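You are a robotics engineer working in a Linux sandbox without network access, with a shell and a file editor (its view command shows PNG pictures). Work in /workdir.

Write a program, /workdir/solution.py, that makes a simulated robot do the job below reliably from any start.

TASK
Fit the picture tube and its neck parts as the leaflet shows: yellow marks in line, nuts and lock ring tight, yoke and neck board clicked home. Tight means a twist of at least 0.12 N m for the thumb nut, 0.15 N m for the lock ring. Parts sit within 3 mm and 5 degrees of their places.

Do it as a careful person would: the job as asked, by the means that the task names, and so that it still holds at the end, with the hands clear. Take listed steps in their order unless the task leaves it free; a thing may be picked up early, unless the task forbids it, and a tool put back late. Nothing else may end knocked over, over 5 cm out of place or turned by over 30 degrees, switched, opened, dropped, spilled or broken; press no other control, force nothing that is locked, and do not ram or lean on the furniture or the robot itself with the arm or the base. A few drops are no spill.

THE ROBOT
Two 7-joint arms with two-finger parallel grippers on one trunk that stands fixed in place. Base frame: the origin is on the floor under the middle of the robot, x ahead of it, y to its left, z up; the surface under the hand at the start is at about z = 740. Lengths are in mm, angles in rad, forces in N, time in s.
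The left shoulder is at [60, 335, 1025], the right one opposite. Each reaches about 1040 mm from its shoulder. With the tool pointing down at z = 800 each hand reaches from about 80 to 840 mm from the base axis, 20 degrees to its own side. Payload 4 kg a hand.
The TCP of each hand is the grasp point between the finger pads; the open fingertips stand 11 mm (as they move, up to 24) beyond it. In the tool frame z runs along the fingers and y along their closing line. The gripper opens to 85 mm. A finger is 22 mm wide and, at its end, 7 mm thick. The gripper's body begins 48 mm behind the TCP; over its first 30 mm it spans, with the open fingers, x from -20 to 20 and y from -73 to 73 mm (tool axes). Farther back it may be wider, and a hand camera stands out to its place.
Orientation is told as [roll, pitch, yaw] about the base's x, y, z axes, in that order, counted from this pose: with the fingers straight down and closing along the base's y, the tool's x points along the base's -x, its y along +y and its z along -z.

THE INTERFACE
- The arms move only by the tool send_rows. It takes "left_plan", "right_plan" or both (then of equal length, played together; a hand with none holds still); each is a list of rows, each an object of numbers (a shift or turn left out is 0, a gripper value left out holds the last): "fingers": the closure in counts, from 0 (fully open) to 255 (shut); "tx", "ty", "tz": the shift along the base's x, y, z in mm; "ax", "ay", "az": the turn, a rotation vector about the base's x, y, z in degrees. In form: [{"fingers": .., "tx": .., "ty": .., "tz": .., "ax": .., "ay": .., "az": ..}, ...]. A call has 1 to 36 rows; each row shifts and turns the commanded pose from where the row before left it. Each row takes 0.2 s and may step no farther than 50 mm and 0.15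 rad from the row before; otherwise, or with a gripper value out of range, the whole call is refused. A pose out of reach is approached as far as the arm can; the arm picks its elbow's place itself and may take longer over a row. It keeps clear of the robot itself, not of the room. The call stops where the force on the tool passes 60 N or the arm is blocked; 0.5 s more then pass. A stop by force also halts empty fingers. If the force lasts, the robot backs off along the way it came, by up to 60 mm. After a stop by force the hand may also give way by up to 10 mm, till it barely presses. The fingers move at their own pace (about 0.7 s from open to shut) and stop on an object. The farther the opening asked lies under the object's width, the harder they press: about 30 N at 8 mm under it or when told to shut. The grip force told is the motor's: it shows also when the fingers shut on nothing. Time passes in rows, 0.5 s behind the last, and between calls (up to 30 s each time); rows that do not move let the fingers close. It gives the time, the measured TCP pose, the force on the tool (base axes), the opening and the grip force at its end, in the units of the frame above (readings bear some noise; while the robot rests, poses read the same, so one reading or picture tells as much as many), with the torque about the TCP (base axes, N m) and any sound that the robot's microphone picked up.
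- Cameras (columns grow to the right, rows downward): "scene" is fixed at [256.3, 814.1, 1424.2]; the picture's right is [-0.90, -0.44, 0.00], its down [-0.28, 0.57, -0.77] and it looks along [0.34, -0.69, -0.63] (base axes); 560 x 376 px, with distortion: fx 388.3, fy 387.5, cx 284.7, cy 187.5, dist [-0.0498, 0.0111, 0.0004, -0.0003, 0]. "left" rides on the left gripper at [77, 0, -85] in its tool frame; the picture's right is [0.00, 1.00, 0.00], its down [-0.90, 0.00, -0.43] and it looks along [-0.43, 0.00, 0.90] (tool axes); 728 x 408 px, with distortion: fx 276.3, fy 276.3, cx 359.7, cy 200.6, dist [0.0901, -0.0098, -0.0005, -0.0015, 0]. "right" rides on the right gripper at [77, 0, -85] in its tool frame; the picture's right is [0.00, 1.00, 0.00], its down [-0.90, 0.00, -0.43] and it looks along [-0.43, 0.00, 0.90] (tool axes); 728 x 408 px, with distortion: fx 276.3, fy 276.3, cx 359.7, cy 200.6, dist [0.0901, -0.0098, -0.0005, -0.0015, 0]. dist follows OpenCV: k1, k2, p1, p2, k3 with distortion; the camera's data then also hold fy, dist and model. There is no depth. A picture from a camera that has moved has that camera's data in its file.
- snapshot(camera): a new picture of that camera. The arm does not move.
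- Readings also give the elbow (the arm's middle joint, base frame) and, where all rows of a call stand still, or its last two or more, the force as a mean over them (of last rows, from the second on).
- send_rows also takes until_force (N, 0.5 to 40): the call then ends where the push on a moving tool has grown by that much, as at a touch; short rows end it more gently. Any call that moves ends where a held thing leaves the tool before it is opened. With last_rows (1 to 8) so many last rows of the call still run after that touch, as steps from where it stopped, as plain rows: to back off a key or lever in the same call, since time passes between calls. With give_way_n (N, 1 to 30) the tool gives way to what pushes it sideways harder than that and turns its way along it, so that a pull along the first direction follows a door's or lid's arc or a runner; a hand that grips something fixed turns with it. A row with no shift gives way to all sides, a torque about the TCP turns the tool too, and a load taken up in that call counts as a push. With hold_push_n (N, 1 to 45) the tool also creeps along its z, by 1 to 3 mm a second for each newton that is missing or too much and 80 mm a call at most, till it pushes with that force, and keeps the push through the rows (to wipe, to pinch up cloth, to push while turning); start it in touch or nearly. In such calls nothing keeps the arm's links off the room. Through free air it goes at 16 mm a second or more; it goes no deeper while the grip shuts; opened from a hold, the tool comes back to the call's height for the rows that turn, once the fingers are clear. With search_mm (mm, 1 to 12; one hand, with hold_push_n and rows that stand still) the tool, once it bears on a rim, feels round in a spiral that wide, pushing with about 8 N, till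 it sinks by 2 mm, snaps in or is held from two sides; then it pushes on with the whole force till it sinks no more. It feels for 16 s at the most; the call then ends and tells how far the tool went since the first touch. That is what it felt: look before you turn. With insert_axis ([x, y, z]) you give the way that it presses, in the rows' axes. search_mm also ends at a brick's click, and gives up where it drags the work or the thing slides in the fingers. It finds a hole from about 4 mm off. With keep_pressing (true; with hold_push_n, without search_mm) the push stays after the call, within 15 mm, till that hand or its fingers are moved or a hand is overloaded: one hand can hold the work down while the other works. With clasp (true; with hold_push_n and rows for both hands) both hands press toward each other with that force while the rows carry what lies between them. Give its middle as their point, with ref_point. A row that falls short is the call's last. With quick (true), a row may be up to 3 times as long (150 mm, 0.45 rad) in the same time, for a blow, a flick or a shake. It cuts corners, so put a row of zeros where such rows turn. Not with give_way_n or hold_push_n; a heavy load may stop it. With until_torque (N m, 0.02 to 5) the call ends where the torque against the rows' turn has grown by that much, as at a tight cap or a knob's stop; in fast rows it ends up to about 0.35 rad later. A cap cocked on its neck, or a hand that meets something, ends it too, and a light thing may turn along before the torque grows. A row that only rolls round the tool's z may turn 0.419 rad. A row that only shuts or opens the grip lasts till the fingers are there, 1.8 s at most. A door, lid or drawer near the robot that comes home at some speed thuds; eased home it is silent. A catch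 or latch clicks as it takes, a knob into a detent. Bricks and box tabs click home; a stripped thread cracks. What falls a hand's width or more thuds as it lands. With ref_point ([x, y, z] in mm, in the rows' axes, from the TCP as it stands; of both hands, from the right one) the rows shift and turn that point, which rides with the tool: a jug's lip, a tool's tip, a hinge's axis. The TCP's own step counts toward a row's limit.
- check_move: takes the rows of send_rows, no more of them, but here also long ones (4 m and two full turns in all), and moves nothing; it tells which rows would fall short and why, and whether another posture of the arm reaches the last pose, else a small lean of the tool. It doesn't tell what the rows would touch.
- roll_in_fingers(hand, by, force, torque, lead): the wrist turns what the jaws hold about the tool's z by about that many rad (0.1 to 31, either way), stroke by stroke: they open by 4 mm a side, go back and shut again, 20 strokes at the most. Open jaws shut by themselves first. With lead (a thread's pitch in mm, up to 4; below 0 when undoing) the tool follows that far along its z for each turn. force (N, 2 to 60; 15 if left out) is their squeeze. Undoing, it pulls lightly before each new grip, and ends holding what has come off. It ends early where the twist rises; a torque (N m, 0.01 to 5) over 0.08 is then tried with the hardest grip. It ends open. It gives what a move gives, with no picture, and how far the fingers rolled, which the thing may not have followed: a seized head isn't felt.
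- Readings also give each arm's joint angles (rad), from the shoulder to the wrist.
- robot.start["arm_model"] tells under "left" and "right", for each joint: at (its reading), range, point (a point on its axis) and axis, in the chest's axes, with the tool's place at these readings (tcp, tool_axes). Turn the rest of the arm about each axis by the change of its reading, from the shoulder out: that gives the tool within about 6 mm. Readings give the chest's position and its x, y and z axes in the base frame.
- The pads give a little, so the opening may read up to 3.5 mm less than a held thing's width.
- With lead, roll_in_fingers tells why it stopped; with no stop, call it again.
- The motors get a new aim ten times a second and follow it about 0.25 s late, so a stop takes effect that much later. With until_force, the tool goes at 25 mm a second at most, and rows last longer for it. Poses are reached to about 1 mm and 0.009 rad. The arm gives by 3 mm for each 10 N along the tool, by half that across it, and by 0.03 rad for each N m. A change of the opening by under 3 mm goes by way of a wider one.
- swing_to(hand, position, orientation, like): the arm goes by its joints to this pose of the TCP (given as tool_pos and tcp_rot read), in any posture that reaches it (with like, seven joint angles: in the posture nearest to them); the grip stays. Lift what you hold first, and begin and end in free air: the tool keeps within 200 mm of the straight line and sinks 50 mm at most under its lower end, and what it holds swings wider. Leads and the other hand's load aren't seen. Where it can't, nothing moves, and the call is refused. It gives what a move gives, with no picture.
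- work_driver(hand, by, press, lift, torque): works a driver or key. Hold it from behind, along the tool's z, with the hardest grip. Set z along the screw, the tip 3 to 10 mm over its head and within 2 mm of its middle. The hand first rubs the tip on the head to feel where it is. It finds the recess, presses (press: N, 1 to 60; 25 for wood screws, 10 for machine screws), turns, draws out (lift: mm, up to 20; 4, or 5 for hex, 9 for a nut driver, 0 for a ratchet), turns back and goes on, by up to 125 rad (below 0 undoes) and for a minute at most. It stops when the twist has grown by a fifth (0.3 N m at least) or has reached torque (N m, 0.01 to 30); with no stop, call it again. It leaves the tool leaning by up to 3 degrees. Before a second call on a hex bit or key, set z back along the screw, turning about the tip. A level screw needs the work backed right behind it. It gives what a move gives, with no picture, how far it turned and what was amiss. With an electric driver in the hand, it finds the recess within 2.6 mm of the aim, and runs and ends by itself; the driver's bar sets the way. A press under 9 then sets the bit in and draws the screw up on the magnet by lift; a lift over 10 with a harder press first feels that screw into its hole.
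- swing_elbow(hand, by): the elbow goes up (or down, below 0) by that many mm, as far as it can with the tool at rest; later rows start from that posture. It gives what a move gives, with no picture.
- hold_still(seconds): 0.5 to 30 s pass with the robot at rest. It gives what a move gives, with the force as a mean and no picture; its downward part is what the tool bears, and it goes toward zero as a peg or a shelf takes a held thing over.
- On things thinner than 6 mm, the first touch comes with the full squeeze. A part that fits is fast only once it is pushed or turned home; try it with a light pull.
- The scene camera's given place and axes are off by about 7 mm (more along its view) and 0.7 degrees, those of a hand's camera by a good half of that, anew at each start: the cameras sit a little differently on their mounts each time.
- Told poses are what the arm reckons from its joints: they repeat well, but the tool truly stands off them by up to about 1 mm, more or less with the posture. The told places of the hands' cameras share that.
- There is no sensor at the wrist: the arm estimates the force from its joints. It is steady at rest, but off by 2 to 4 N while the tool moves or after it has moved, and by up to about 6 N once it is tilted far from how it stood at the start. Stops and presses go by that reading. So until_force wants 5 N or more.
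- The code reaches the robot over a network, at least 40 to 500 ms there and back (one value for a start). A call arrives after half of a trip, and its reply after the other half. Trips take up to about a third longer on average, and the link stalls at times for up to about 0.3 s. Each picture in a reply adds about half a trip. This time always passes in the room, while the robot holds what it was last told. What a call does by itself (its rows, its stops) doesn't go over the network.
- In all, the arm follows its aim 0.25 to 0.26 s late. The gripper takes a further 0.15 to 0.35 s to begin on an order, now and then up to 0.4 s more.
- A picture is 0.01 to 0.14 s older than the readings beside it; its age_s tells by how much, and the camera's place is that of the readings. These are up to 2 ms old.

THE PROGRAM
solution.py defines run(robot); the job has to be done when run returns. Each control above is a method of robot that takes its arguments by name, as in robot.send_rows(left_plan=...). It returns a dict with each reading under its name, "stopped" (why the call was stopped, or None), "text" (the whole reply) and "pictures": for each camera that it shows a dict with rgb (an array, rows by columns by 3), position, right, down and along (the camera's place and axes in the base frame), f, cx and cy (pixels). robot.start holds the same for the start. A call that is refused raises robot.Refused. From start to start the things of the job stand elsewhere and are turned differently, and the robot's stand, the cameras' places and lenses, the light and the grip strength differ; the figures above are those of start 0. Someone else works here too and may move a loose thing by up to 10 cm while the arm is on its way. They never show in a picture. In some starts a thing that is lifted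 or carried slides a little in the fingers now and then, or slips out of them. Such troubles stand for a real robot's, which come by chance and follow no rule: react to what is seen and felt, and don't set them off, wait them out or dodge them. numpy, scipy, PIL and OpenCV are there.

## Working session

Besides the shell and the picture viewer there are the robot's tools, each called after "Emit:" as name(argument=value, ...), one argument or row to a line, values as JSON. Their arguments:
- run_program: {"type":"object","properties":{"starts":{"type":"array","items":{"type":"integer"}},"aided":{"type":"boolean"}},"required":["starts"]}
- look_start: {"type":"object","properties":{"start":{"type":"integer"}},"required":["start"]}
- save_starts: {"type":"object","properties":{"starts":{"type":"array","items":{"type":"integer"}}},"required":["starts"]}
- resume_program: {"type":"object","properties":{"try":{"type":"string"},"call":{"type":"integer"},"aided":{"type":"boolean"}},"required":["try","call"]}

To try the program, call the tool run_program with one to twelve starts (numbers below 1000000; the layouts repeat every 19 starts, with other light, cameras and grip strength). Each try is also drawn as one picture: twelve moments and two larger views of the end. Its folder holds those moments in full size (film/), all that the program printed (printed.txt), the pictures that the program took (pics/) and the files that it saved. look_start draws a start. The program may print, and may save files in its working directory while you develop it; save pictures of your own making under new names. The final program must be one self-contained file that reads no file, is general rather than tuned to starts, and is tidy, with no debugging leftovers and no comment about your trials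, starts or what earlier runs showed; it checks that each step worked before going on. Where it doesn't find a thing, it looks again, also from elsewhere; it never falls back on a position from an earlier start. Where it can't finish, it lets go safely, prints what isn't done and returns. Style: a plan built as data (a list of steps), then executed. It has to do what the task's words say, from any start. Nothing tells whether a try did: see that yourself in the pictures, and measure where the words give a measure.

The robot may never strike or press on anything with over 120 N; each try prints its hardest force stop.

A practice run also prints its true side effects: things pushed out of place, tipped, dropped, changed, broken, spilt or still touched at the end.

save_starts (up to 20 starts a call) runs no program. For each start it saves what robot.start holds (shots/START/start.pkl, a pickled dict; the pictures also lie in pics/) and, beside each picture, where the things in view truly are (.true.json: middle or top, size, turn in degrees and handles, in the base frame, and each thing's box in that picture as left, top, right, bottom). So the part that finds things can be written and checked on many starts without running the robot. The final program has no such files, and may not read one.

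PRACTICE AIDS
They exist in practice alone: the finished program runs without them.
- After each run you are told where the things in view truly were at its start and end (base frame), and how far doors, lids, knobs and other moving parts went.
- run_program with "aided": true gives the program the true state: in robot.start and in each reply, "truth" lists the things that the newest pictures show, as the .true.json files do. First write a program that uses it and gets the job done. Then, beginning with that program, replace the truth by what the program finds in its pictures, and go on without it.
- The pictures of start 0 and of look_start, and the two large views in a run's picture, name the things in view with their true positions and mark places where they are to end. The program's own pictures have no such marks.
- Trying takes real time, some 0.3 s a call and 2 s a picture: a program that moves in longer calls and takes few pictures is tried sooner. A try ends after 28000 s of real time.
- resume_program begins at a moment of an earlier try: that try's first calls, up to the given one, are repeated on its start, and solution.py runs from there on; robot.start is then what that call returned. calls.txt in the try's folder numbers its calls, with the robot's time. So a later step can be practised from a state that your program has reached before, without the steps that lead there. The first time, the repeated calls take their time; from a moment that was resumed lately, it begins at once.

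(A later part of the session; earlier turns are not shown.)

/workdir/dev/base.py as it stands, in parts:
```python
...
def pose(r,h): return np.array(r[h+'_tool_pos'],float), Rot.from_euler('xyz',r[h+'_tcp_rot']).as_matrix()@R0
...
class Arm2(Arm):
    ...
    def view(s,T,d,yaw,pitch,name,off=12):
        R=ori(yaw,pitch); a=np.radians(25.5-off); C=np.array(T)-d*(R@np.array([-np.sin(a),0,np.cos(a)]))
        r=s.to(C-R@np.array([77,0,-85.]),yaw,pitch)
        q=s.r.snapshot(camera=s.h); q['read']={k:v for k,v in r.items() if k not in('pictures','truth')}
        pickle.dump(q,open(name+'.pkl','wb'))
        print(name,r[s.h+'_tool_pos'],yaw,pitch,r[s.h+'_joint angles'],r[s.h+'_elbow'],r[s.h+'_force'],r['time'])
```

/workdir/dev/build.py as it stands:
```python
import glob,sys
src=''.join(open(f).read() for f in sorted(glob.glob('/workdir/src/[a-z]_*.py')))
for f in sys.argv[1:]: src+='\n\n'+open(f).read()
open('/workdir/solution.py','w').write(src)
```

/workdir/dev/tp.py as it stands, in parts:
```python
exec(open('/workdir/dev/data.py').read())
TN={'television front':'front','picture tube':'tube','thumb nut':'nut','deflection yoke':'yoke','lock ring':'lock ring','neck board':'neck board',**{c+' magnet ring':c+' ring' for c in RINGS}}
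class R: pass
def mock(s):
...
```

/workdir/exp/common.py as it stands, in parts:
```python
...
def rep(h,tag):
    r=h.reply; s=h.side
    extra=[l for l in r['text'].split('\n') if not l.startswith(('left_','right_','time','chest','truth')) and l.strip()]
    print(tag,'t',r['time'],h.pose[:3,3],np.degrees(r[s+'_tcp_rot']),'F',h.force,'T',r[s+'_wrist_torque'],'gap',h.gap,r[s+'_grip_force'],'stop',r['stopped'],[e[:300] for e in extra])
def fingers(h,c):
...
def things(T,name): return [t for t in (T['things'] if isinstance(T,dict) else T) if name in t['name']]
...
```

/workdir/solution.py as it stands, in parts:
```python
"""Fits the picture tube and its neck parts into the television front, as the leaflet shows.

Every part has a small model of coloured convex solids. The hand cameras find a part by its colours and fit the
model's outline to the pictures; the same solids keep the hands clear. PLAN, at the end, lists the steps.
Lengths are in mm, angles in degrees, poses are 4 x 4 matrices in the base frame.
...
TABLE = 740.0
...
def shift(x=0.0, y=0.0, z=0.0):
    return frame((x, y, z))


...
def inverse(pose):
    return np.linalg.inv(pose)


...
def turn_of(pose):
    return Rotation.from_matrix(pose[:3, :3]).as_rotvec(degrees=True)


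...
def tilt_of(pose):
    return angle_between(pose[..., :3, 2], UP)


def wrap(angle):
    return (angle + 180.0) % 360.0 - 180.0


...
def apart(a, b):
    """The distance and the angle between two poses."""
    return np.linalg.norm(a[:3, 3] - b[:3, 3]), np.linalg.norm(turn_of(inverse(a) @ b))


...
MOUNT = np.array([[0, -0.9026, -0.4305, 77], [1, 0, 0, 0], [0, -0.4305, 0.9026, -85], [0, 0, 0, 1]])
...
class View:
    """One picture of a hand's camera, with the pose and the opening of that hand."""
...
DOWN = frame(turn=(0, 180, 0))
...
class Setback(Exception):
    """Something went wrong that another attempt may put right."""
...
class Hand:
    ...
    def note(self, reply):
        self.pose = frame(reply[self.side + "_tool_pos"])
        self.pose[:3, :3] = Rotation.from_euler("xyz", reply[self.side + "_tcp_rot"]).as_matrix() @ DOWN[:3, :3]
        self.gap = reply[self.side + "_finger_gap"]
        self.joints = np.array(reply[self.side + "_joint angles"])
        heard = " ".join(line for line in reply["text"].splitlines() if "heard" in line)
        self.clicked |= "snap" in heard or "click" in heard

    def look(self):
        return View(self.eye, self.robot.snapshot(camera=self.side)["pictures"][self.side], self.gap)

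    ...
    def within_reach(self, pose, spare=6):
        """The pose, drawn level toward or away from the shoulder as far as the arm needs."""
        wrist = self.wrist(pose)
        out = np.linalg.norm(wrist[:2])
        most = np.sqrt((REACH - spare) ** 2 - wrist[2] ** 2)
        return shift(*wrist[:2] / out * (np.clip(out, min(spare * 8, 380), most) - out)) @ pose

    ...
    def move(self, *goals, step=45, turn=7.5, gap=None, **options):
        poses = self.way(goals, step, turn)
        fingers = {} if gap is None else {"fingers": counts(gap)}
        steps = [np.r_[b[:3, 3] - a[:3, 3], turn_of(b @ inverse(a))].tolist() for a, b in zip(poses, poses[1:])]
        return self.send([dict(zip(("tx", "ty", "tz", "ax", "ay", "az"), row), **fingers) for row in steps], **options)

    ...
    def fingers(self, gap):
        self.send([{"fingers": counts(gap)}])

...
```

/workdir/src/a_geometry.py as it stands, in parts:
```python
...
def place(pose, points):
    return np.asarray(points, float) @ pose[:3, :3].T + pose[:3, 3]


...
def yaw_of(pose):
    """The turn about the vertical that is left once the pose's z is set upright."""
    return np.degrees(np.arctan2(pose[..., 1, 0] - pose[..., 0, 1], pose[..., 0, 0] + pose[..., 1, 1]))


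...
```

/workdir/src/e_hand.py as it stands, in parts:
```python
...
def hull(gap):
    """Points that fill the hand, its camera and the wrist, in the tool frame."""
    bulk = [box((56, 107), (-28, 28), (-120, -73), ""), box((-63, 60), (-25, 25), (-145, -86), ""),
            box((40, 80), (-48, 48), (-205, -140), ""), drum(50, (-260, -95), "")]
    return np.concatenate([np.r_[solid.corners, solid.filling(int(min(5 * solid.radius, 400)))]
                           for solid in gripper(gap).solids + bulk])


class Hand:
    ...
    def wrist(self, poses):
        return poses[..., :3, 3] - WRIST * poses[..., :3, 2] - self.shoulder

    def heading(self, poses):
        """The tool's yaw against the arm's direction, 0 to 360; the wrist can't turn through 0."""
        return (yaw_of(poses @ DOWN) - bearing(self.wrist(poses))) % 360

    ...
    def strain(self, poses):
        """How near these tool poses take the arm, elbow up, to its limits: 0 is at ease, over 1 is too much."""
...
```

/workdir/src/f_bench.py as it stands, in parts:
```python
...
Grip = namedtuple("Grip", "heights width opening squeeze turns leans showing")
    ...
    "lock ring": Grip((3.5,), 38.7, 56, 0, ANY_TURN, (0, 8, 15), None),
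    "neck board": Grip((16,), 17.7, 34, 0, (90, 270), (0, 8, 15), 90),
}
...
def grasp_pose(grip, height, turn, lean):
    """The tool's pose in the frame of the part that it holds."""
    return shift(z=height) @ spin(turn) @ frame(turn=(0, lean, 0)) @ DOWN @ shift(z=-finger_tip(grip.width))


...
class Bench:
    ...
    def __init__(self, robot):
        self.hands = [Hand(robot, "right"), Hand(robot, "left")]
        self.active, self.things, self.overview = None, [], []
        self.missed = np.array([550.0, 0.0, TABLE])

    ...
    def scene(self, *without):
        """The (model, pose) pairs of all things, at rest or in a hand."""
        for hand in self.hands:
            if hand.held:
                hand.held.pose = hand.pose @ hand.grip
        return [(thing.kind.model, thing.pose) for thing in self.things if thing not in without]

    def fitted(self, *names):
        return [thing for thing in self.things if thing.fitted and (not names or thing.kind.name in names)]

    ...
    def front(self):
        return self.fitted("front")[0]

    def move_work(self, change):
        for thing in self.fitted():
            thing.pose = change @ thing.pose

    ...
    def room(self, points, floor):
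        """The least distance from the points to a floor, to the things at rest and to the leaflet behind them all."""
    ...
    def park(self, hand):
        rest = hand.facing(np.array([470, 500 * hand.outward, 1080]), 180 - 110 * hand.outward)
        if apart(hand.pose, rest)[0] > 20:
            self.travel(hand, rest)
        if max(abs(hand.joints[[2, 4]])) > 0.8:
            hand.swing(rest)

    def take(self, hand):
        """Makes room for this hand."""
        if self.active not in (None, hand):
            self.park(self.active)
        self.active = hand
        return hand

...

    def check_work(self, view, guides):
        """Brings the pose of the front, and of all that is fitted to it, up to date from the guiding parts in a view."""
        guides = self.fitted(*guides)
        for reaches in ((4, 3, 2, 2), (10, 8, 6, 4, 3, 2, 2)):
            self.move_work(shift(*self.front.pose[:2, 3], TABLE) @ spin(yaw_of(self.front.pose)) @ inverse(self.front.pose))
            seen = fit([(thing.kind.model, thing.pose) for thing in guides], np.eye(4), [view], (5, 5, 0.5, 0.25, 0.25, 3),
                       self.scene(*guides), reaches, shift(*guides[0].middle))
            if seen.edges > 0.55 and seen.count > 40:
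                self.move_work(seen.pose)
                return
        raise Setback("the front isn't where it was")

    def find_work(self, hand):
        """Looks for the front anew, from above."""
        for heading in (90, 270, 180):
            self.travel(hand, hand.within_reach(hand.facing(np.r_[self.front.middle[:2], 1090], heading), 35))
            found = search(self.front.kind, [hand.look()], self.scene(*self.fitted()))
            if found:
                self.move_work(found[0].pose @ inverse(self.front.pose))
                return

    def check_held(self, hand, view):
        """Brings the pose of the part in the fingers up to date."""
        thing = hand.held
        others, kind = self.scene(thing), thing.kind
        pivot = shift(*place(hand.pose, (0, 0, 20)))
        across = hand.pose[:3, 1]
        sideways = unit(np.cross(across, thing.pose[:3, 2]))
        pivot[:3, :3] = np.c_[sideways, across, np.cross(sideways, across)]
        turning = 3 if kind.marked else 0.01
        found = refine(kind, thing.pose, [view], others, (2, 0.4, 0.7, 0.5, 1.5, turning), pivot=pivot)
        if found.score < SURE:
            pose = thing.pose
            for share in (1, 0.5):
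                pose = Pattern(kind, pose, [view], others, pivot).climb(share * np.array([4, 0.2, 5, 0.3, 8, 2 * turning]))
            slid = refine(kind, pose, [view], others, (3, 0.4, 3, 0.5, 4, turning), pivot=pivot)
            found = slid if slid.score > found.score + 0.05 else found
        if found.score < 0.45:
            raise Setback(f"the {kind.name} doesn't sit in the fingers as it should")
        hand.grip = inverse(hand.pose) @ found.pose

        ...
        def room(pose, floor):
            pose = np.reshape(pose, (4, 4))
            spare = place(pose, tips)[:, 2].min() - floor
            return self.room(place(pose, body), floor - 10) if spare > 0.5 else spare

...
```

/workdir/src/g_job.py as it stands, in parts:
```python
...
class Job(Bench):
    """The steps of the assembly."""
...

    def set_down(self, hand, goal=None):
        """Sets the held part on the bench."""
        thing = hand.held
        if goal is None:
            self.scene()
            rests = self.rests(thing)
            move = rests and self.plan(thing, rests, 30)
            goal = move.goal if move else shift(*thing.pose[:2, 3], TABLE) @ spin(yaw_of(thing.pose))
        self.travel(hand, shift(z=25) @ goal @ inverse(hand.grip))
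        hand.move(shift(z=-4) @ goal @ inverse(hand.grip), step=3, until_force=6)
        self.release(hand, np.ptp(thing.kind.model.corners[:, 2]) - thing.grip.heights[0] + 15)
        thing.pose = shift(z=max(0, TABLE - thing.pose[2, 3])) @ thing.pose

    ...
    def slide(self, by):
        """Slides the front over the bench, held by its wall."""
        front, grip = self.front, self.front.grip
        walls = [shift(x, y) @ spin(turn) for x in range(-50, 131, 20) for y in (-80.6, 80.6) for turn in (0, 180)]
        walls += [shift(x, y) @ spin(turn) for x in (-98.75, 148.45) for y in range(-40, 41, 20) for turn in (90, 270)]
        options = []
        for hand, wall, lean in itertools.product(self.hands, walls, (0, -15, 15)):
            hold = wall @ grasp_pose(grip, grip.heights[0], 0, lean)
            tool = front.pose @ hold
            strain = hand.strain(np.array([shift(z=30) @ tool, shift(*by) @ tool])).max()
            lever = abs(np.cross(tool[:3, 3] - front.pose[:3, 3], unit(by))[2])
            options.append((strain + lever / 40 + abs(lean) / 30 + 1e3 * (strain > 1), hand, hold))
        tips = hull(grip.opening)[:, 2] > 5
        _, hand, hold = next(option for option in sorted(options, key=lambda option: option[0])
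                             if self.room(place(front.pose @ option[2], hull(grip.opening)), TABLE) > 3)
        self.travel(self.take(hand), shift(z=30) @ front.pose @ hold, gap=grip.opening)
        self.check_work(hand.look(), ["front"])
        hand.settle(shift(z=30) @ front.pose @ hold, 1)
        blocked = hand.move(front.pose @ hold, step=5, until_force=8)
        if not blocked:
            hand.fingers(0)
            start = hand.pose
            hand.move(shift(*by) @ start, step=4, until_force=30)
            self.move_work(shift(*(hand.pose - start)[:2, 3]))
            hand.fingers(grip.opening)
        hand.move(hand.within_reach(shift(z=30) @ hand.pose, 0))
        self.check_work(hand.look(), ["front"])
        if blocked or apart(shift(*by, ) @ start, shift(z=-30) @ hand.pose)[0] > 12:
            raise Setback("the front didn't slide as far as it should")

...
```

```bash
cd /workdir && (python3 dev/tp.py 0,1,2,5,6,7,8,9,10 > /tmp/a.txt 2>&1 & python3 dev/tp.py 11,12,13,14,15,16,17,18 > /tmp/b.txt 2>&1; wait; cat /tmp/a.txt /tmp/b.txt | cut -c1-170)
```

```text
--- 0 front [594.99  42.7 ] 148
   nut 1 {'r': (170, 330), 'l': (30, 200)} 1.2s
   nut 2 {'r': (0, 0), 'l': (55, 325)} 0.6s
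   nut 3 {'r': (90, 330), 'l': (155, 330)} 1.4s
   nut 4 {'r': (30, 240), 'l': (30, 300)} 1.3s
   lock ring {'r': (30, 330), 'l': (30, 330)} 0.8s
--- 1 front [738.55  12.02] 68
   front within reach SLIDE [-110.   90.    0.] 0.0s
   nut 1 {'r': (0, 0), 'l': (145, 330)} 0.6s
   nut 2 {'r': (30, 235), 'l': (30, 290)} 1.1s
   nut 3 {'r': (0, 0), 'l': (70, 330)} 0.6s
   nut 4 {'r': (195, 330), 'l': (30, 215)} 1.1s
   lock ring {'r': (0, 0), 'l': (30, 330)} 0.4s
--- 2 front [ 553.15 -117.28] 1
   nut 1 {'r': (40, 330), 'l': (100, 330)} 1.0s
   nut 2 {'r': (30, 175), 'l': (30, 245)} 1.1s
   nut 3 {'r': (30, 285), 'l': (0, 0)} 0.6s
   nut 4 {'r': (130, 330), 'l': (30, 160)} 1.1s
   lock ring {'r': (30, 330), 'l': (30, 330)} 0.9s
--- 5 front [564.82 -47.65] 83
   nut 1 {'r': (105, 330), 'l': (180, 330)} 1.4s
   nut 2 {'r': (30, 260), 'l': (0, 0)} 0.7s
   nut 3 {'r': (35, 330), 'l': (95, 330)} 1.4s
   nut 4 {'r': (30, 175), 'l': (30, 245)} 1.3s
   lock ring {'r': (30, 330), 'l': (30, 330)} 1.0s
--- 6 front [ 427.15 -131.82] 93
   nut 2 [356.  99. 748.] r ln55 h213>300 s0.22/0.60 VIA [405. 140.] r ln0 h141>137 s0.00/0.00 0.3s
   nut 1 {'r': (115, 330), 'l': (30, 160)} 1.3s
   nut 2 {'r': (30, 270), 'l': (30, 330)} 1.2s
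   nut 3 {'r': (45, 330), 'l': (120, 330)} 1.5s
   nut 4 {'r': (30, 190), 'l': (30, 270)} 1.3s
   lock ring {'r': (30, 330), 'l': (30, 330)} 0.9s
--- 7 front [499.17 -20.5 ] 100
   nut 1 {'r': (115, 330), 'l': (200, 330)} 1.4s
   nut 2 {'r': (30, 270), 'l': (30, 330)} 1.1s
   nut 3 {'r': (45, 330), 'l': (115, 330)} 1.6s
   nut 4 {'r': (30, 190), 'l': (30, 265)} 1.4s
   lock ring {'r': (30, 330), 'l': (30, 330)} 0.8s
--- 8 front [601.77  37.02] -175
   nut 1 {'r': (30, 165), 'l': (30, 240)} 1.5s
   nut 2 {'r': (0, 0), 'l': (90, 330)} 0.7s
   nut 3 {'r': (130, 330), 'l': (200, 330)} 1.3s
   nut 4 {'r': (30, 275), 'l': (0, 0)} 0.9s
   lock ring {'r': (30, 330), 'l': (30, 330)} 1.3s
--- 9 front [608.15  40.85] -90
   nut 1 {'r': (30, 260), 'l': (0, 0)} 0.7s
   nut 2 {'r': (110, 330), 'l': (175, 330)} 1.4s
   nut 3 {'r': (30, 175), 'l': (30, 245)} 1.3s
   nut 4 {'r': (0, 0), 'l': (95, 330)} 0.7s
   lock ring {'r': (30, 330), 'l': (30, 330)} 0.7s
--- 10 front [499.54  17.64] -25
   nut 1 {'r': (30, 315), 'l': (65, 330)} 1.1s
   nut 2 {'r': (175, 330), 'l': (30, 215)} 1.1s
   nut 3 {'r': (30, 245), 'l': (30, 315)} 1.1s
   nut 4 {'r': (95, 330), 'l': (170, 330)} 0.9s
   lock ring {'r': (30, 330), 'l': (30, 330)} 0.7s
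--- 11 front [626.57 -62.93] 113
   nut 2 [459. 252. 748.] l ln55 h259>309 s0.26/0.67 VIA [445. -70.] r ln0 h100>94 s0.00/0.59 0.4s
   nut 1 {'r': (140, 330), 'l': (30, 165)} 1.2s
   nut 2 {'r': (30, 290), 'l': (0, 0)} 0.6s
   nut 3 {'r': (65, 330), 'l': (125, 330)} 1.4s
   nut 4 {'r': (30, 215), 'l': (0, 0)} 0.7s
   lock ring {'r': (30, 325), 'l': (0, 0)} 0.4s
--- 12 front [426.2  129.42] 4
   nut 1 {'r': (30, 330), 'l': (85, 330)} 1.1s
   nut 2 {'r': (195, 330), 'l': (30, 240)} 1.0s
   nut 3 {'r': (30, 260), 'l': (30, 330)} 1.1s
   nut 4 {'r': (110, 330), 'l': (195, 330)} 1.0s
   lock ring {'r': (30, 330), 'l': (30, 330)} 0.7s
--- 13 front [600.15 134.85] -90
   nut 1 {'r': (0, 0), 'l': (30, 310)} 0.5s
   nut 2 {'r': (0, 0), 'l': (165, 330)} 0.5s
   nut 3 {'r': (30, 170), 'l': (30, 235)} 1.1s
   nut 4 {'r': (0, 0), 'l': (85, 330)} 0.5s
   lock ring {'r': (0, 0), 'l': (30, 330)} 0.4s
--- 14 front [612.81  59.55] 177
   nut 1 {'r': (30, 155), 'l': (30, 225)} 1.4s
   nut 2 {'r': (0, 0), 'l': (80, 330)} 0.6s
   nut 3 {'r': (120, 330), 'l': (185, 330)} 1.3s
   nut 4 {'r': (30, 265), 'l': (0, 0)} 0.6s
   lock ring {'r': (30, 330), 'l': (30, 330)} 0.9s
--- 15 front [650.15  84.85] -90
   front within reach SLIDE [-20.  30.   0.] 0.0s
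   nut 1 {'r': (0, 0), 'l': (30, 310)} 0.8s
   nut 2 {'r': (0, 0), 'l': (170, 330)} 0.7s
   nut 3 {'r': (30, 170), 'l': (30, 240)} 1.5s
   nut 4 {'r': (0, 0), 'l': (90, 330)} 0.6s
   lock ring {'r': (0, 0), 'l': (30, 330)} 0.5s
--- 16 front [ 545.82 -129.26] -13
   nut 1 {'r': (30, 330), 'l': (85, 330)} 1.4s
   nut 2 {'r': (30, 160), 'l': (30, 235)} 1.4s
   nut 3 {'r': (30, 270), 'l': (0, 0)} 0.7s
   nut 4 {'r': (120, 330), 'l': (195, 330)} 1.3s
   lock ring {'r': (30, 330), 'l': (30, 330)} 0.8s
--- 17 front [568.57 -39.26] -171
   nut 1 {'r': (30, 180), 'l': (30, 250)} 1.6s
   nut 2 {'r': (40, 330), 'l': (100, 330)} 1.3s
   nut 3 {'r': (135, 330), 'l': (30, 165)} 1.4s
   nut 4 {'r': (30, 285), 'l': (0, 0)} 0.6s
   lock ring {'r': (30, 330), 'l': (30, 330)} 1.0s
--- 18 front [573.15  26.15] 0
   nut 1 {'r': (0, 0), 'l': (85, 330)} 0.7s
   nut 2 {'r': (30, 160), 'l': (30, 235)} 1.3s
   nut 3 {'r': (30, 270), 'l': (30, 330)} 1.3s
   nut 4 {'r': (120, 330), 'l': (195, 330)} 1.4s
   lock ring {'r': (30, 330), 'l': (30, 330)} 1.0s
```

```bash
cd /workdir && cat > /tmp/q.py <<'E'
import sys; sys.argv=['x','3']
__name__='m'
exec(open('/workdir/dev/tp.py').read())
job=mock(3)
th=[t for t in job.things if t.kind.name=='neck board'][0]
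print(th.pose,yaw_of(th.pose))
for t in job.things: print(t.kind.name,t.middle)
for turn in (0,90,180,270):
  for lean in (-35,-24,-15,0,15,24,35):
    p=th.pose@grasp_pose(th.grip,16,turn,lean)
    print(turn,lean,[(h.side,round(float(h.strain(p)),2),round(float(np.linalg.norm(h.wrist(p)))),round(float(h.heading(p)))) for h in job.hands],round(job.room(place(p,hull(34)),730),1))
E
python3 /tmp/q.py
```

```text
[[ -0.34   0.94   0.   780.  ]
 [ -0.94  -0.34   0.   -63.  ]
 [  0.     0.     1.   740.  ]
 [  0.     0.     0.     1.  ]] -109.99999999999999
front [625.   13.  759.6]
tube [655.  347.  846.2]
purple ring [ 541. -206.  758.]
purple ring [ 599. -304.  758.]
white ring [ 480. -206.  758.]
white ring [ 540. -304.  758.]
green ring [ 481. -304.  758.]
green ring [ 599. -206.  758.]
nut [504.    61.   748.95]
nut [486.   -66.   748.95]
nut [470.02 354.95 747.6 ]
nut [744.    32.   748.95]
yoke [ 705.  -384.   776.8]
lock ring [ 819.  -166.   745.9]
neck board [780.   -63.   753.85]
0 -35 [('right', 3.73, 898, 220), ('left', 2.39, 813, 266)] -3.4
0 -24 [('right', 3.09, 858, 223), ('left', 2.37, 811, 269)] -2.8
0 -15 [('right', 2.55, 823, 225), ('left', 2.4, 813, 273)] -3.7
0 0 [('right', 1.65, 765, 230), ('left', 2.55, 823, 279)] -3.1
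0 15 [('right', 0.81, 712, 235), ('left', 2.82, 840, 285)] -3.3
0 24 [('right', 0.37, 684, 238), ('left', 3.02, 853, 288)] -2.6
0 35 [('right', 0.0, 655, 243), ('left', 3.31, 872, 292)] -2.8
90 -35 [('right', 0.46, 629, 308), ('left', 1.46, 632, 12)] -0.2
90 -24 [('right', 0.55, 666, 312), ('left', 1.48, 688, 11)] 0.1
90 -15 [('right', 0.64, 701, 315), ('left', 1.5, 737, 10)] 1.4
90 0 [('right', 1.65, 765, 320), ('left', 2.55, 823, 9)] 3.8
90 15 [('right', 2.69, 832, 324), ('left', 3.87, 908, 8)] 1.4
90 24 [('right', 3.31, 872, 326), ('left', 4.62, 956, 8)] 0.1
90 35 [('right', 4.02, 917, 328), ('left', 5.48, 1010, 7)] -6.2
180 -35 [('right', 0.18, 655, 63), ('left', 3.31, 872, 112)] -2.8
180 -24 [('right', 0.37, 684, 58), ('left', 3.02, 853, 108)] -2.6
180 -15 [('right', 0.81, 712, 55), ('left', 2.82, 840, 105)] -3.3
180 0 [('right', 1.65, 765, 50), ('left', 2.55, 823, 99)] -3.1
180 15 [('right', 2.55, 823, 45), ('left', 2.4, 813, 93)] -3.7
180 24 [('right', 3.09, 858, 43), ('left', 2.37, 811, 89)] -2.8
180 35 [('right', 3.73, 898, 40), ('left', 2.39, 813, 86)] -3.4
270 -35 [('right', 4.02, 917, 148), ('left', 5.48, 1010, 187)] -47.7
270 -24 [('right', 3.31, 872, 146), ('left', 4.62, 956, 188)] -21.8
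270 -15 [('right', 2.69, 832, 144), ('left', 3.87, 908, 188)] -4.2
270 0 [('right', 1.65, 765, 140), ('left', 2.55, 823, 189)] 3.8
270 15 [('right', 0.64, 701, 135), ('left', 1.21, 737, 190)] 1.4
270 24 [('right', 0.09, 666, 132), ('left', 0.43, 688, 191)] 0.1
270 35 [('right', 0.0, 629, 128), ('left', 0.56, 632, 192)] -0.2
```

View /workdir/shots/3/pics/000_scene.png

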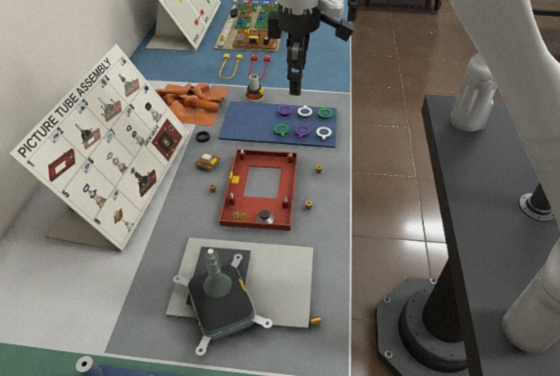

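```bash
cd /workdir && ls runs/012_start4 runs/012_start4/pics | head -50; tail -12 runs/012_start4/calls.txt; df -h /workdir | tail -1; du -sh runs; cat runs/012_start4/pics/*.json | head -c 900; echo; cat runs/011_start4/printed.txt | cut -c1-400 | tail -20
```

```text
runs/012_start4:
calls.txt
film
film.png
lock_above.pkl
lock_down.pkl
lock_low.pkl
lock_over.pkl
pics
printed.txt
ring0_above.pkl
ring0_done.pkl
ring0_low.pkl
ring0_over.pkl
ring1_above.pkl
ring1_done.pkl
ring1_low.pkl
ring1_over.pkl
ring2_above.pkl
ring2_done.pkl
ring2_low.pkl
ring2_over.pkl
ring3_above.pkl
ring3_done.pkl
ring3_low.pkl
ring3_over.pkl
ring4_above.pkl
ring4_done.pkl
ring4_low.pkl
ring4_over.pkl
ring5_above.pkl
ring5_done.pkl
ring5_low.pkl
ring5_over.pkl
solution.py

runs/012_start4/pics:
056_left.json
056_left.png
057_right.json
057_right.png
060_right.json
060_right.png
065_right.json
065_right.png
068_right.json
068_right.png
073_right.json
073_right.png
076_right.json
129 185.9 s snapshot
130 188.5 s send_rows
131 188.8 s snapshot
132 190.6 s send_rows
133 192.6 s send_rows
134 195.2 s send_rows
135 195.4 s snapshot
136 197.2 s send_rows
137 198.9 s send_rows
138 199.1 s snapshot
139 202.2 s send_rows
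140 202.4 s snapshot
/dev/vda        252G  2.1G   80G   3% /
614M	runs
{"position": [329.3, 403.0, 1164.6], "right": [-1.0, -0.0009, -0.0022], "down": [-0.0019, 0.9016, 0.4326], "along": [0.0016, 0.4326, -0.9016], "f": 276.3, "cx": 359.7, "cy": 200.6, "fy": 276.3, "dist": [0.0901, -0.0098, -0.0005, -0.0015, 0], "model": "radial", "age_s": 0.037}{"position": [594.8, 55.7, 1072.6], "right": [0.0199, -0.9998, 0.0], "down": [-0.9059, -0.018, 0.423], "along": [-0.4229, -0.0084, -0.9062], "f": 276.3, "cx": 359.7, "cy": 200.6, "fy": 276.3, "dist": [0.0901, -0.0098, -0.0005, -0.0015, 0], "model": "radial", "age_s": 0.031}{"position": [369.9, -146.6, 903.1], "right": [0.9749, 0.2225, -0.0028], "down": [0.2023, -0.8809, 0.4278], "along": [0.0927, -0.4176, -0.9039], "f": 276.3, "cx": 359.7, "cy": 200.6, "fy": 276.3, "dist": [0.0901, -0.0098, -0.0005, -0.0015, 0], "model": "radial", "age_s": 0.02}{"position": [569.5, -3.8, 1054.0], "right": [-0.7541, -0.6566, -0.003], 
shut t 37.1 [ 546.3 -215.9  818.1] [   0.23    0.   -103.88] F [-1.24 -0.71  0.71] T [0.15, -0.18, 0.17] gap 27.5 43.7 stop None ["right joints allow a turn about the tool's z of: [5.061, -2.793]"]
over t 40.8 [ 519.5   55.4 1015.6] [   0.17    0.4  -178.82] F [-0.9 -0.9 -1.1] T [0.15, -0.27, -0.11] gap 27.5 43.9 stop None ["right joints allow a turn about the tool's z of: [2.443, -4.189]"]
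   TRUTH {'name': 'picture tube', 'centre': [520.0, 55.0, 839.0], 'yaw': -89.0, 'tilt': 0, 'foot_top_z': [746.0, 931.0]}
   TRUTH {'name': 'deflection yoke', 'centre': [519.0, 56.0, 983.0], 'yaw': -89.0, 'tilt': 0, 'foot_top_z': [946.0, 1020.0]}
low t 42.1 [ 519.4   55.  1003.7] [   0.23   -0.17 -178.71] F [ 0.8 -1.1 -1.9] T [0.28, 0.12, 0.03] gap 27.5 43.4 stop None ["right joints allow a turn about the tool's z of: [2.443, -4.189]"]
   TRUTH {'name': 'deflection yoke', 'centre': [519.0, 55.0, 971.0], 'yaw': -89.0, 'tilt': 0, 'foot_top_z': [934.0, 1008.0]}
down t 48.0 [520.2  54.9 896.4] [   0.23   -0.11 -178.71] F [ 0.7  0.  -1.2] T [0.07, 0.08, 0.11] gap 27.5 43.5 stop stopped in row 24 (right hand): the force on the tool changed by as much as was asked; the commanded pose now lies on the row's line, as far along as the tool got ["right joints allow a turn about the tool's z of: [2.793, -4.363]", 'heard: snap', "stopped in row 24 (right hand): the
   TRUTH {'name': 'deflection yoke', 'centre': [520.0, 55.0, 863.0], 'yaw': -89.0, 'tilt': 0, 'foot_top_z': [826.0, 900.0]}
push t 50.1 [520.1  54.9 896.4] [   0.23   -0.11 -178.71] F [ 0.6 -0.1  0.6] T [-0.03, 0.04, 0.11] gap 27.5 43.8 stop stopped in row 5 (right hand): the force on the tool changed by as much as was asked; the commanded pose now lies on the row's line, as far along as the tool got ["right joints allow a turn about the tool's z of: [2.793, -4.363]", "stopped in row 5 (right hand): the force on the to
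   TRUTH {'name': 'deflection yoke', 'centre': [520.0, 55.0, 863.0], 'yaw': -89.0, 'tilt': 0, 'foot_top_z': [826.0, 900.0]}
push t 52.2 [520.1  54.9 896.4] [   0.11    0.11 -178.71] F [-1.3 -2.7 13.1] T [-0.18, 0.09, 0.13] gap 27.5 43.8 stop None ["right joints allow a turn about the tool's z of: [2.793, -4.363]"]
   TRUTH {'name': 'deflection yoke', 'centre': [520.0, 55.0, 863.0], 'yaw': -89.0, 'tilt': 0, 'foot_top_z': [826.0, 900.0]}
push t 53.5 [520.   54.9 896.3] [   0.      0.46 -178.88] F [-2.3 -3.6 14.6] T [-0.17, 0.07, 0.27] gap 27.5 44.0 stop None ["right joints allow a turn about the tool's z of: [2.793, -4.363]"]
   TRUTH {'name': 'deflection yoke', 'centre': [520.0, 55.0, 863.0], 'yaw': -89.0, 'tilt': 0, 'foot_top_z': [826.0, 900.0]}
   TRUTH {'name': 'picture tube', 'centre': [520.0, 55.0, 839.0], 'yaw': -89.0, 'tilt': 0, 'foot_top_z': [746.0, 931.0]}
   TRUTH {'name': 'deflection yoke', 'centre': [520.0, 55.0, 863.0], 'yaw': -89.0, 'tilt': 0, 'foot_top_z': [826.0, 900.0]}
```

```bash
cd /workdir && python3 - <<'E'
import re
p='src/f_bench.py'; s=open(p).read()
s=s.replace('"neck board": Grip((16,), 17.7, 34, 0, (90, 270), (0, 8, 15), 90),','"neck board": Grip((16, 18.5), 17.7, 34, 0, (90, 270), (0, 8, 15, 24), 90),')
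s=s.replace("self.active, self.things, self.overview = None, [], []","self.active, self.things, self.overview = self.hands[0], [], []")
s=s.replace("""        if self.active not in (None, hand):
            self.park(self.active)""","""        if self.active is not hand:
            self.park(self.active)""")
open(p,'w').write(s)
p='src/g_job.py'; s=open(p).read()
s=s.replace("""        tips = hull(grip.opening)[:, 2] > 5
        _, hand, hold = next(option for option in sorted(options, key=lambda option: option[0])
                             if self.room(place(front.pose @ option[2], hull(grip.opening)), TABLE) > 3)
""","""        hand, hold = next(((hand, hold) for cost, hand, hold in sorted(options, key=lambda option: option[0])
                           if cost < 1e3 and self.room(place(front.pose @ hold, hull(grip.opening)), TABLE) > 3), (None, None))
        if hand is None:
            raise Setback("no hand can get at the front")
""")
s=s.replace("""        blocked = hand.move(front.pose @ hold, step=5, until_force=8)
        if not blocked:
            hand.fingers(0)
            start = hand.pose
            hand.move(shift(*by) @ start, step=4, until_force=30)
            self.move_work(shift(*(hand.pose - start)[:2, 3]))
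            hand.fingers(grip.opening)
        hand.move(hand.within_reach(shift(z=30) @ hand.pose, 0))
        self.check_work(hand.look(), ["front"])
        if blocked or apart(shift(*by, ) @ start, shift(z=-30) @ hand.pose)[0] > 12:
""","""        goal = shift(*by) @ front.pose
        if not hand.move(front.pose @ hold, step=5, until_force=8):
            hand.fingers(0)
            start = hand.pose
            hand.move(shift(*by) @ start, step=4, until_force=30)
            self.move_work(shift(*(hand.pose - start)[:2, 3]))
            hand.fingers(grip.opening)
        hand.move(hand.within_reach(shift(z=30) @ hand.pose, 0))
        self.check_work(hand.look(), ["front"])
        if apart(goal, front.pose)[0] > 6:
""")
open(p,'w').write(s)
E
cat > dev/hook.py <<'E'
# ---- development hook
import pickle, time, traceback
np.set_printoptions(suppress=True, precision=1, linewidth=250)
_L = {'f': None, 'n': 0, 't': 0.0, 'truth': None}
def log(*a):
    if _L['f'] is None: _L['f'] = open('log.txt', 'w')
    print(*a, file=_L['f'], flush=True)
_TN={'front':'television front','tube':'picture tube','nut':'thumb nut','yoke':'deflection yoke','lock ring':'lock ring','neck board':'neck board',**{c+' ring':c+' magnet ring' for c in('purple','white','green')}}
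def _vs(thing, pose=None):
    pose = thing.pose if pose is None else pose
    m = place(pose, thing.kind.model.middle); s = '%s %s y%.1f t%.1f' % (thing.kind.name, m, yaw_of(pose), tilt_of(pose))
    T = _L['truth']
    if T:
        tt = [t for t in (T['things'] if isinstance(T, dict) else T) if t['name'] == _TN[thing.kind.name]]
        if tt:
            t = min(tt, key=lambda t: np.linalg.norm(m - t['centre']))
            s += ' | err %s dy%.0f truetilt %s foot %s' % (m - t['centre'], wrap(yaw_of(pose) - t['yaw']) * thing.kind.marked, t['tilt'], t['foot_top_z'][0])
    return s
class Proxy:
    def __init__(self, robot):
        self.r, self.start, self.Refused = robot, robot.start, robot.Refused
    def __getattr__(self, name):
        def call(**kw):
            try: r = getattr(self.r, name)(**kw)
            except self.Refused as e:
                log('   REFUSED', name, str(e)[:300]); raise
            _L['n'] += 1; _L['t'] = r.get('time', _L['t'])
            if 'truth' in r and name == 'snapshot': _L['truth'] = r['truth']
            if name == 'snapshot':
                r['pictures'][kw['camera']]['n'] = _L['n']; return r
            side = kw.get('hand') or ('left' if 'left_plan' in kw else 'right')
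            rows = kw.get(side + '_plan', [])
            tot = np.array([sum(x.get(k, 0) for x in rows) for k in ('tx', 'ty', 'tz', 'ax', 'ay', 'az')])
            f = [x['fingers'] for x in rows if 'fingers' in x]
            extra = [l[:160] for l in r['text'].split('\n') if l.strip() and not l.startswith(('left_', 'right_', 'time', 'chest', 'truth', 'left joints', 'right joints', 'stopped in'))]
            log('   #%d %.1f %s %s n%d %s%s %s -> %s %s F%s T%s g%.1f q%s %s %s' % (_L['n'], _L['t'], name[:5], side[0], len(rows), tot, ' f%d' % f[-1] if f else '',
                {k: v for k, v in kw.items() if k.startswith(('until', 'hold', 'search'))} or '', np.array(r[side + '_tool_pos']), np.degrees(r[side + '_tcp_rot']), np.array(r[side + '_force']),
                r[side + '_wrist_torque'], r[side + '_finger_gap'], np.degrees(r[side + '_joint angles']).round().astype(int), 'STOP ' + r['stopped'][:75] if r['stopped'] else '', extra or ''))
            return r
        return call
_vinit = View.__init__
def _vi(self, eye, picture, gap):
    _vinit(self, eye, picture, gap); self.n = picture.get('n', 0)
View.__init__ = _vi
def _state(job):
    ix = lambda t: job.things.index(t) if t in job.things else None
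    vd = lambda v: (v.n, 'right' if v.eye is job.hands[0].eye else 'left', v.gap)
    return dict(n=_L['n'], things=[(t.kind.name, t.pose.copy(), t.fitted, [vd(v) for v in t.views], list(t.shunned)) for t in job.things],
                hands=[dict(pose=h.pose, gap=h.gap, joints=h.joints, mount=h.eye.mount, grey=h.eye.grey, held=ix(h.held), grip=h.grip, shoulder=h.shoulder, sense=h.sense) for h in job.hands],
                active=job.hands.index(job.active), overview=[vd(v) for v in job.overview], seated={k: ix(v) for k, v in job.seated.items()})
_S = []
def _keep(job, tag, **more):
    _S.append(dict(_state(job), tag=tag, **more))
def _wrap(name, before=None, after=None):
    inner = getattr(Job, name)
    def outer(self, *a, **k):
        t0 = time.process_time(); memo = before(self, *a, **k) if before else None
        try: r = inner(self, *a, **k)
        except Setback as e:
            log('  ', name, 'SETBACK', e); raise
        if after: log('  ', name, after(self, memo, r, *a, **k), 'cpu%.1f' % (time.process_time() - t0))
        return r
    setattr(Job, name, outer)
_last = {}
_fit, _refine = fit, refine
def fit(*a, **k):
    _last['fit'] = r = _fit(*a, **k); return r
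def refine(*a, **k):
    r = _refine(*a, **k); _last.setdefault('ref', []).append('%.2f(c%.2f e%.2f)' % r[1:]); return r
def _refs(): return ' '.join(_last.pop('ref', [])[-4:])
def _b(tag):
    def before(job, *a, **k):
        _last.pop('ref', None); _keep(job, tag, args=[job.things.index(x) if isinstance(x, Thing) else x if isinstance(x, (list, str)) else x.n if isinstance(x, View) else None for x in a])
        return _S[-1]
    return before
_wrap('sight', _b('sight'), lambda j, m, r, thing, hand: '@%d %s moved %s %s' % (_L['n'], _vs(thing), np.array(apart(m['things'][m['args'][0]][1], thing.pose)), _refs()))
def _held(j, m, r, hand, view):
    j.scene(); old = hand.pose @ m['hands'][m['active']]['grip']; th = hand.held
    return '@%d %s change %s %s %s' % (view.n, _vs(th), (th.pose - old)[:3, 3], turn_of(th.pose @ inverse(old)), _refs())
_wrap('check_held', _b('held'), _held)
def _work(j, m, r, view, guides):
    ch = j.front.pose @ inverse(m['things'][j.things.index(j.front)][1]); g = j.fitted(*guides)[0]
    at = g.pose[:3, 3] + (0, 0, 150 * (g is not j.front))
    return '@%d %s change %s %s e%.2f n%d' % (view.n, _vs(g), place(ch, at) - at, turn_of(ch), *_last['fit'][1:])
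_wrap('check_work', _b('work'), _work)
_wrap('survey', None, lambda j, m, r, w: '\n' + '\n'.join('      ' + _vs(t) for t in j.things) + '\n      ' + str([(h.eye.grey, (inverse(MOUNT) @ h.eye.mount)[:3, 3], turn_of(inverse(MOUNT) @ h.eye.mount)) for h in j.hands]))
_wrap('choose', None, lambda j, m, r, th, seat: '%s direct=%s lean %.0f heading %.0f>%.0f strain %.2f %.2f' % (r[0].hand.side, r[1], tilt_of(r[0].grasp @ DOWN), r[0].hand.heading(th.pose @ r[0].grasp), r[0].hand.heading(r[0].goal @ r[0].grasp), r[0].hand.strain(th.pose @ r[0].grasp), r[0].hand.strain(r[0].goal @ r[0].grasp)))
for _n in ('grasp', 'put', 'set_down', 'seek', 'slide', 'screw', 'find_work'):
    _wrap(_n, lambda j, *a, _n=_n, **k: log('  ', _n))
_perform = Job.perform
def _perf(self, step, *a, **k):
    log('STEP', step.label, step.action.__name__, '#%d t%.0f' % (_L['n'], _L['t'])); _keep(self, 'step', step=[s is step for s in PLAN].index(True))
    try: ok = _perform(self, step, *a, **k)
    finally: pickle.dump(_S, open('states.pkl', 'wb'))
    return ok
Job.perform = _perf
_run = run
def run(robot):
    try: _run(Proxy(robot))
    except Exception:
        log(traceback.format_exc()); print(traceback.format_exc()[-600:])
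    finally:
        pickle.dump(_S, open('states.pkl', 'wb')); print('calls', _L['n'], 'time', _L['t'], 'cpu %.0f' % time.process_time())
E
cat > /tmp/short.py <<'E'
PLAN = [PLAN[i] for i in (0, 1, 6, 10, 11, 17, 18, 19)]
E
python3 dev/build.py dev/hook.py /tmp/short.py && python3 -c "
import solution as s; print([(p.label,p.action.__name__) for p in s.PLAN])"
```

```text
[('tube', 'fit_part'), ('nut 1', 'fit_part'), ('nut 1', 'tighten'), ('yoke', 'fit_part'), ('purple ring 1', 'fit_part'), ('lock ring', 'fit_part'), ('lock ring', 'tighten'), ('neck board', 'fit_part')]
```

Emit:
run_program(
  starts=[4,7,13,3],
  aided=true,
)

```text
start 4: the program ran to its end; ended at 320 s after 131 calls; force stops 0; side effects: none; picture: runs/016_start4/film.png
truly, at the start (base frame, mm): television front middle [520.0, 30.0, 760.0], turned -89.0 degrees; picture tube middle [572.0, 307.0, 846.0], turned -78.0 degrees; purple magnet ring middle [387.0, -216.0, 758.0], turned 83.0 degrees; purple magnet ring middle [451.0, -312.0, 758.0], turned -97.0 degrees; white magnet ring middle [326.0, -220.0, 758.0], turned 95.0 degrees; white magnet ring middle [392.0, -315.0, 758.0], turned -85.0 degrees; green magnet ring middle [333.0, -319.0, 758.0], turned -73.0 degrees; green magnet ring middle [445.0, -213.0, 758.0], turned 107.0 degrees; thumb nut middle [321.0, 295.0, 749.0], turned 8.0 degrees; thumb nut middle [367.0, 124.0, 749.0], turned -51.0 degrees; thumb nut middle [392.0, 30.0, 749.0], turned 24.0 degrees; thumb nut middle [420.0, 210.0, 757.0], turned -32.0 degrees; deflection yoke middle [546.0, -216.0, 785.0], turned -14.0 degrees; lock ring middle [652.0, -46.0, 746.0], turned 42.0 degrees; neck board middle [581.0, -337.0, 762.0], turned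 28.0 degrees; ring board middle [459.0, -262.0, 749.0], turned -87.0 degrees
truly, at the end (base frame, mm): television front middle [520.0, 30.0, 760.0], turned -89.0 degrees; picture tube middle [520.0, 55.0, 839.0], turned -89.0 degrees; purple magnet ring middle [387.0, -216.0, 758.0], turned 83.0 degrees; purple magnet ring middle [451.0, -312.0, 758.0], turned -97.0 degrees; white magnet ring middle [326.0, -220.0, 758.0], turned 95.0 degrees; white magnet ring middle [392.0, -315.0, 758.0], turned -85.0 degrees; green magnet ring middle [333.0, -319.0, 758.0], turned -73.0 degrees; green magnet ring middle [445.0, -213.0, 758.0], turned 107.0 degrees; thumb nut middle [619.0, -49.0, 747.0], turned -172.0 degrees; thumb nut middle [367.0, 124.0, 749.0], turned -51.0 degrees; thumb nut middle [392.0, 30.0, 749.0], turned 24.0 degrees; deflection yoke middle [546.0, -216.0, 785.0], turned -14.0 degrees; lock ring middle [652.0, -46.0, 746.0], turned 42.0 degrees; neck board middle [581.0, -337.0, 762.0], turned 28.0 degrees; red loom middle [570.0, -536.0, 743.0]; red plug middle [547.0, -618.0, 745.0], turned -85.0 degrees
nut 1: the nut isn't in the fingers
nut 1: the nut isn't in the fingers
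nut 1: the nut isn't in the fingers
nut 1: the nut isn't in the fingers
nut 1: the nut isn't in the fingers
nut 1: the nut isn't in the fingers
Not done: nut 1 (tighten), yoke (fit_part), purple ring 1 (fit_part), lock ring (fit_part), lock ring (tighten), neck board (fit_part)
calls 131 time 319.5 cpu 39

start 7: the program ran to its end; ended at 284 s after 126 calls; force stops 0; side effects: none; picture: runs/016_start7/film.png
truly, at the start (base frame, mm): television front middle [495.0, 4.0, 760.0], turned 100.0 degrees; picture tube middle [596.0, 375.0, 843.0], turned 84.0 degrees; purple magnet ring middle [441.0, -206.0, 758.0], turned 80.0 degrees; purple magnet ring middle [499.0, -304.0, 758.0], turned -100.0 degrees; white magnet ring middle [380.0, -206.0, 758.0], turned 92.0 degrees; white magnet ring middle [440.0, -304.0, 758.0], turned -88.0 degrees; green magnet ring middle [381.0, -304.0, 758.0], turned -76.0 degrees; green magnet ring middle [499.0, -206.0, 758.0], turned 104.0 degrees; thumb nut middle [364.0, -1.0, 749.0], turned -41.0 degrees; thumb nut middle [665.0, 198.0, 757.0], turned 32.0 degrees; thumb nut middle [446.0, 443.0, 749.0], turned -179.0 degrees; thumb nut middle [487.0, 258.0, 757.0], turned 0.0 degrees; deflection yoke middle [685.0, -157.0, 781.0], turned -171.0 degrees; lock ring middle [563.0, -378.0, 746.0], turned 9.0 degrees; neck board middle [428.0, -413.0, 754.0], turned 80.0 degrees; tube board middle [527.0, 278.0, 747.0], turned -90.0 degrees
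truly, at the end (base frame, mm): television front middle [495.0, 4.0, 760.0], turned 100.0 degrees; picture tube middle [500.0, -20.0, 839.0], turned 100.0 degrees; purple magnet ring middle [441.0, -206.0, 758.0], turned 80.0 degrees; purple magnet ring middle [499.0, -304.0, 758.0], turned -100.0 degrees; white magnet ring middle [380.0, -206.0, 758.0], turned 92.0 degrees; white magnet ring middle [440.0, -304.0, 758.0], turned -88.0 degrees; green magnet ring middle [381.0, -304.0, 758.0], turned -76.0 degrees; green magnet ring middle [499.0, -206.0, 758.0], turned 104.0 degrees; thumb nut middle [448.0, 42.0, 751.0], turned -49.0 degrees; deflection yoke middle [685.0, -157.0, 781.0], turned -171.0 degrees; lock ring middle [563.0, -378.0, 746.0], turned 9.0 degrees; neck board middle [428.0, -413.0, 754.0], turned 80.0 degrees; pilot bulb middle [600.0, 510.0, 765.0], turned -90.0 degrees; control knob middle [645.0, 510.0, 756.0], turned -40.0 degrees; red loom middle [620.0, -536.0, 743.0]; control knob middle [647.0, 555.0, 756.0], turned -125.0 degrees
nut 1: the nut isn't in the fingers
nut 1: the nut isn't in the fingers
nut 1: the nut isn't in the fingers
nut 1: the nut isn't in the fingers
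nut 1: the nut isn't in the fingers
nut 1: the nut isn't in the fingers
Not done: nut 1 (tighten), yoke (fit_part), purple ring 1 (fit_part), lock ring (fit_part), lock ring (tighten), neck board (fit_part)
calls 126 time 283.5 cpu 33

start 13: the program ran to its end; ended at 293 s after 127 calls; force stops 0; side effects: none; picture: runs/016_start13/film.png
truly, at the start (base frame, mm): television front middle [600.0, 110.0, 760.0], turned -90.0 degrees; picture tube middle [609.0, 451.0, 846.0], turned -153.0 degrees; purple magnet ring middle [491.0, -106.0, 758.0], turned 80.0 degrees; purple magnet ring middle [549.0, -204.0, 758.0], turned -100.0 degrees; white magnet ring middle [430.0, -106.0, 758.0], turned 92.0 degrees; white magnet ring middle [490.0, -204.0, 758.0], turned -88.0 degrees; green magnet ring middle [431.0, -204.0, 758.0], turned -76.0 degrees; green magnet ring middle [549.0, -106.0, 758.0], turned 104.0 degrees; thumb nut middle [457.0, 326.0, 757.0], turned 144.0 degrees; thumb nut middle [707.0, 265.0, 749.0], turned 14.0 degrees; thumb nut middle [382.0, 185.0, 749.0], turned -23.0 degrees; thumb nut middle [448.0, 275.0, 749.0], turned -160.0 degrees; deflection yoke middle [767.0, 187.0, 777.0], turned 100.0 degrees; lock ring middle [569.0, -294.0, 746.0], turned 151.0 degrees; neck board middle [679.0, -56.0, 759.0], turned 0.0 degrees; ring board middle [560.0, -155.0, 749.0], turned -90.0 degrees
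truly, at the end (base frame, mm): television front middle [600.0, 110.0, 760.0], turned -90.0 degrees; picture tube middle [600.0, 135.0, 839.0], turned -90.0 degrees; purple magnet ring middle [491.0, -106.0, 758.0], turned 80.0 degrees; purple magnet ring middle [549.0, -204.0, 758.0], turned -100.0 degrees; white magnet ring middle [430.0, -106.0, 758.0], turned 92.0 degrees; white magnet ring middle [490.0, -204.0, 758.0], turned -88.0 degrees; green magnet ring middle [431.0, -204.0, 758.0], turned -76.0 degrees; green magnet ring middle [549.0, -106.0, 758.0], turned 104.0 degrees; thumb nut middle [457.0, 326.0, 757.0], turned 144.0 degrees; thumb nut middle [707.0, 265.0, 749.0], turned 14.0 degrees; thumb nut middle [696.0, 28.0, 747.0], turned 84.0 degrees; thumb nut middle [448.0, 275.0, 749.0], turned -160.0 degrees; deflection yoke middle [767.0, 187.0, 777.0], turned 100.0 degrees; lock ring middle [569.0, -294.0, 746.0], turned 151.0 degrees; neck board middle [679.0, -56.0, 759.0], turned 0.0 degrees; tube board middle [556.0, 394.0, 747.0], turned -87.0 degrees
nut 1: the nut isn't in the fingers
nut 1: the nut isn't in the fingers
nut 1: the nut isn't in the fingers
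nut 1: the nut isn't in the fingers
nut 1: the nut isn't in the fingers
nut 1: the nut isn't in the fingers
Not done: nut 1 (tighten), yoke (fit_part), purple ring 1 (fit_part), lock ring (fit_part), lock ring (tighten), neck board (fit_part)
calls 127 time 292.7 cpu 30

start 3: the program ran to its end; ended at 258 s after 126 calls; force stops 0; side effects: none; picture: runs/016_start3/film.png
truly, at the start (base frame, mm): television front middle [625.0, 13.0, 760.0], turned 91.0 degrees; picture tube middle [655.0, 347.0, 846.0], turned -60.0 degrees; purple magnet ring middle [541.0, -206.0, 758.0], turned 80.0 degrees; purple magnet ring middle [599.0, -304.0, 758.0], turned -100.0 degrees; white magnet ring middle [480.0, -206.0, 758.0], turned 92.0 degrees; white magnet ring middle [540.0, -304.0, 758.0], turned -88.0 degrees; green magnet ring middle [481.0, -304.0, 758.0], turned -76.0 degrees; green magnet ring middle [599.0, -206.0, 758.0], turned 104.0 degrees; thumb nut middle [504.0, 61.0, 749.0], turned -69.0 degrees; thumb nut middle [486.0, -66.0, 749.0], turned 26.0 degrees; thumb nut middle [470.0, 355.0, 747.0], turned 108.0 degrees; thumb nut middle [744.0, 32.0, 749.0], turned 48.0 degrees; deflection yoke middle [705.0, -384.0, 777.0], turned -107.0 degrees; lock ring middle [819.0, -166.0, 746.0], turned -2.0 degrees; neck board middle [780.0, -63.0, 754.0], turned -110.0 degrees; ring board middle [610.0, -255.0, 749.0], turned -90.0 degrees
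truly, at the end (base frame, mm): television front middle [625.0, 13.0, 760.0], turned 91.0 degrees; picture tube middle [626.0, -12.0, 839.0], turned 91.0 degrees; purple magnet ring middle [541.0, -206.0, 758.0], turned 80.0 degrees; purple magnet ring middle [599.0, -304.0, 758.0], turned -100.0 degrees; white magnet ring middle [480.0, -206.0, 758.0], turned 92.0 degrees; green magnet ring middle [599.0, -206.0, 758.0], turned 104.0 degrees; thumb nut middle [504.0, 61.0, 749.0], turned -69.0 degrees; thumb nut middle [486.0, -66.0, 749.0], turned 26.0 degrees; thumb nut middle [470.0, 355.0, 747.0], turned 108.0 degrees; thumb nut middle [565.0, 49.0, 751.0], turned 59.0 degrees; deflection yoke middle [705.0, -384.0, 777.0], turned -107.0 degrees; lock ring middle [819.0, -166.0, 746.0], turned -2.0 degrees; neck board middle [780.0, -63.0, 754.0], turned -110.0 degrees; red plug middle [697.0, -618.0, 745.0], turned -85.0 degrees; red loom middle [720.0, -536.0, 743.0]; control knob middle [745.0, 510.0, 756.0], turned -40.0 degrees
nut 1: the nut isn't in the fingers
nut 1: the nut isn't in the fingers
nut 1: the nut isn't in the fingers
nut 1: the nut isn't in the fingers
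nut 1: the nut isn't in the fingers
nut 1: the nut isn't in the fingers
Not done: nut 1 (tighten), yoke (fit_part), purple ring 1 (fit_part), lock ring (fit_part), lock ring (tighten), neck board (fit_part)
calls 126 time 257.5 cpu 30
```

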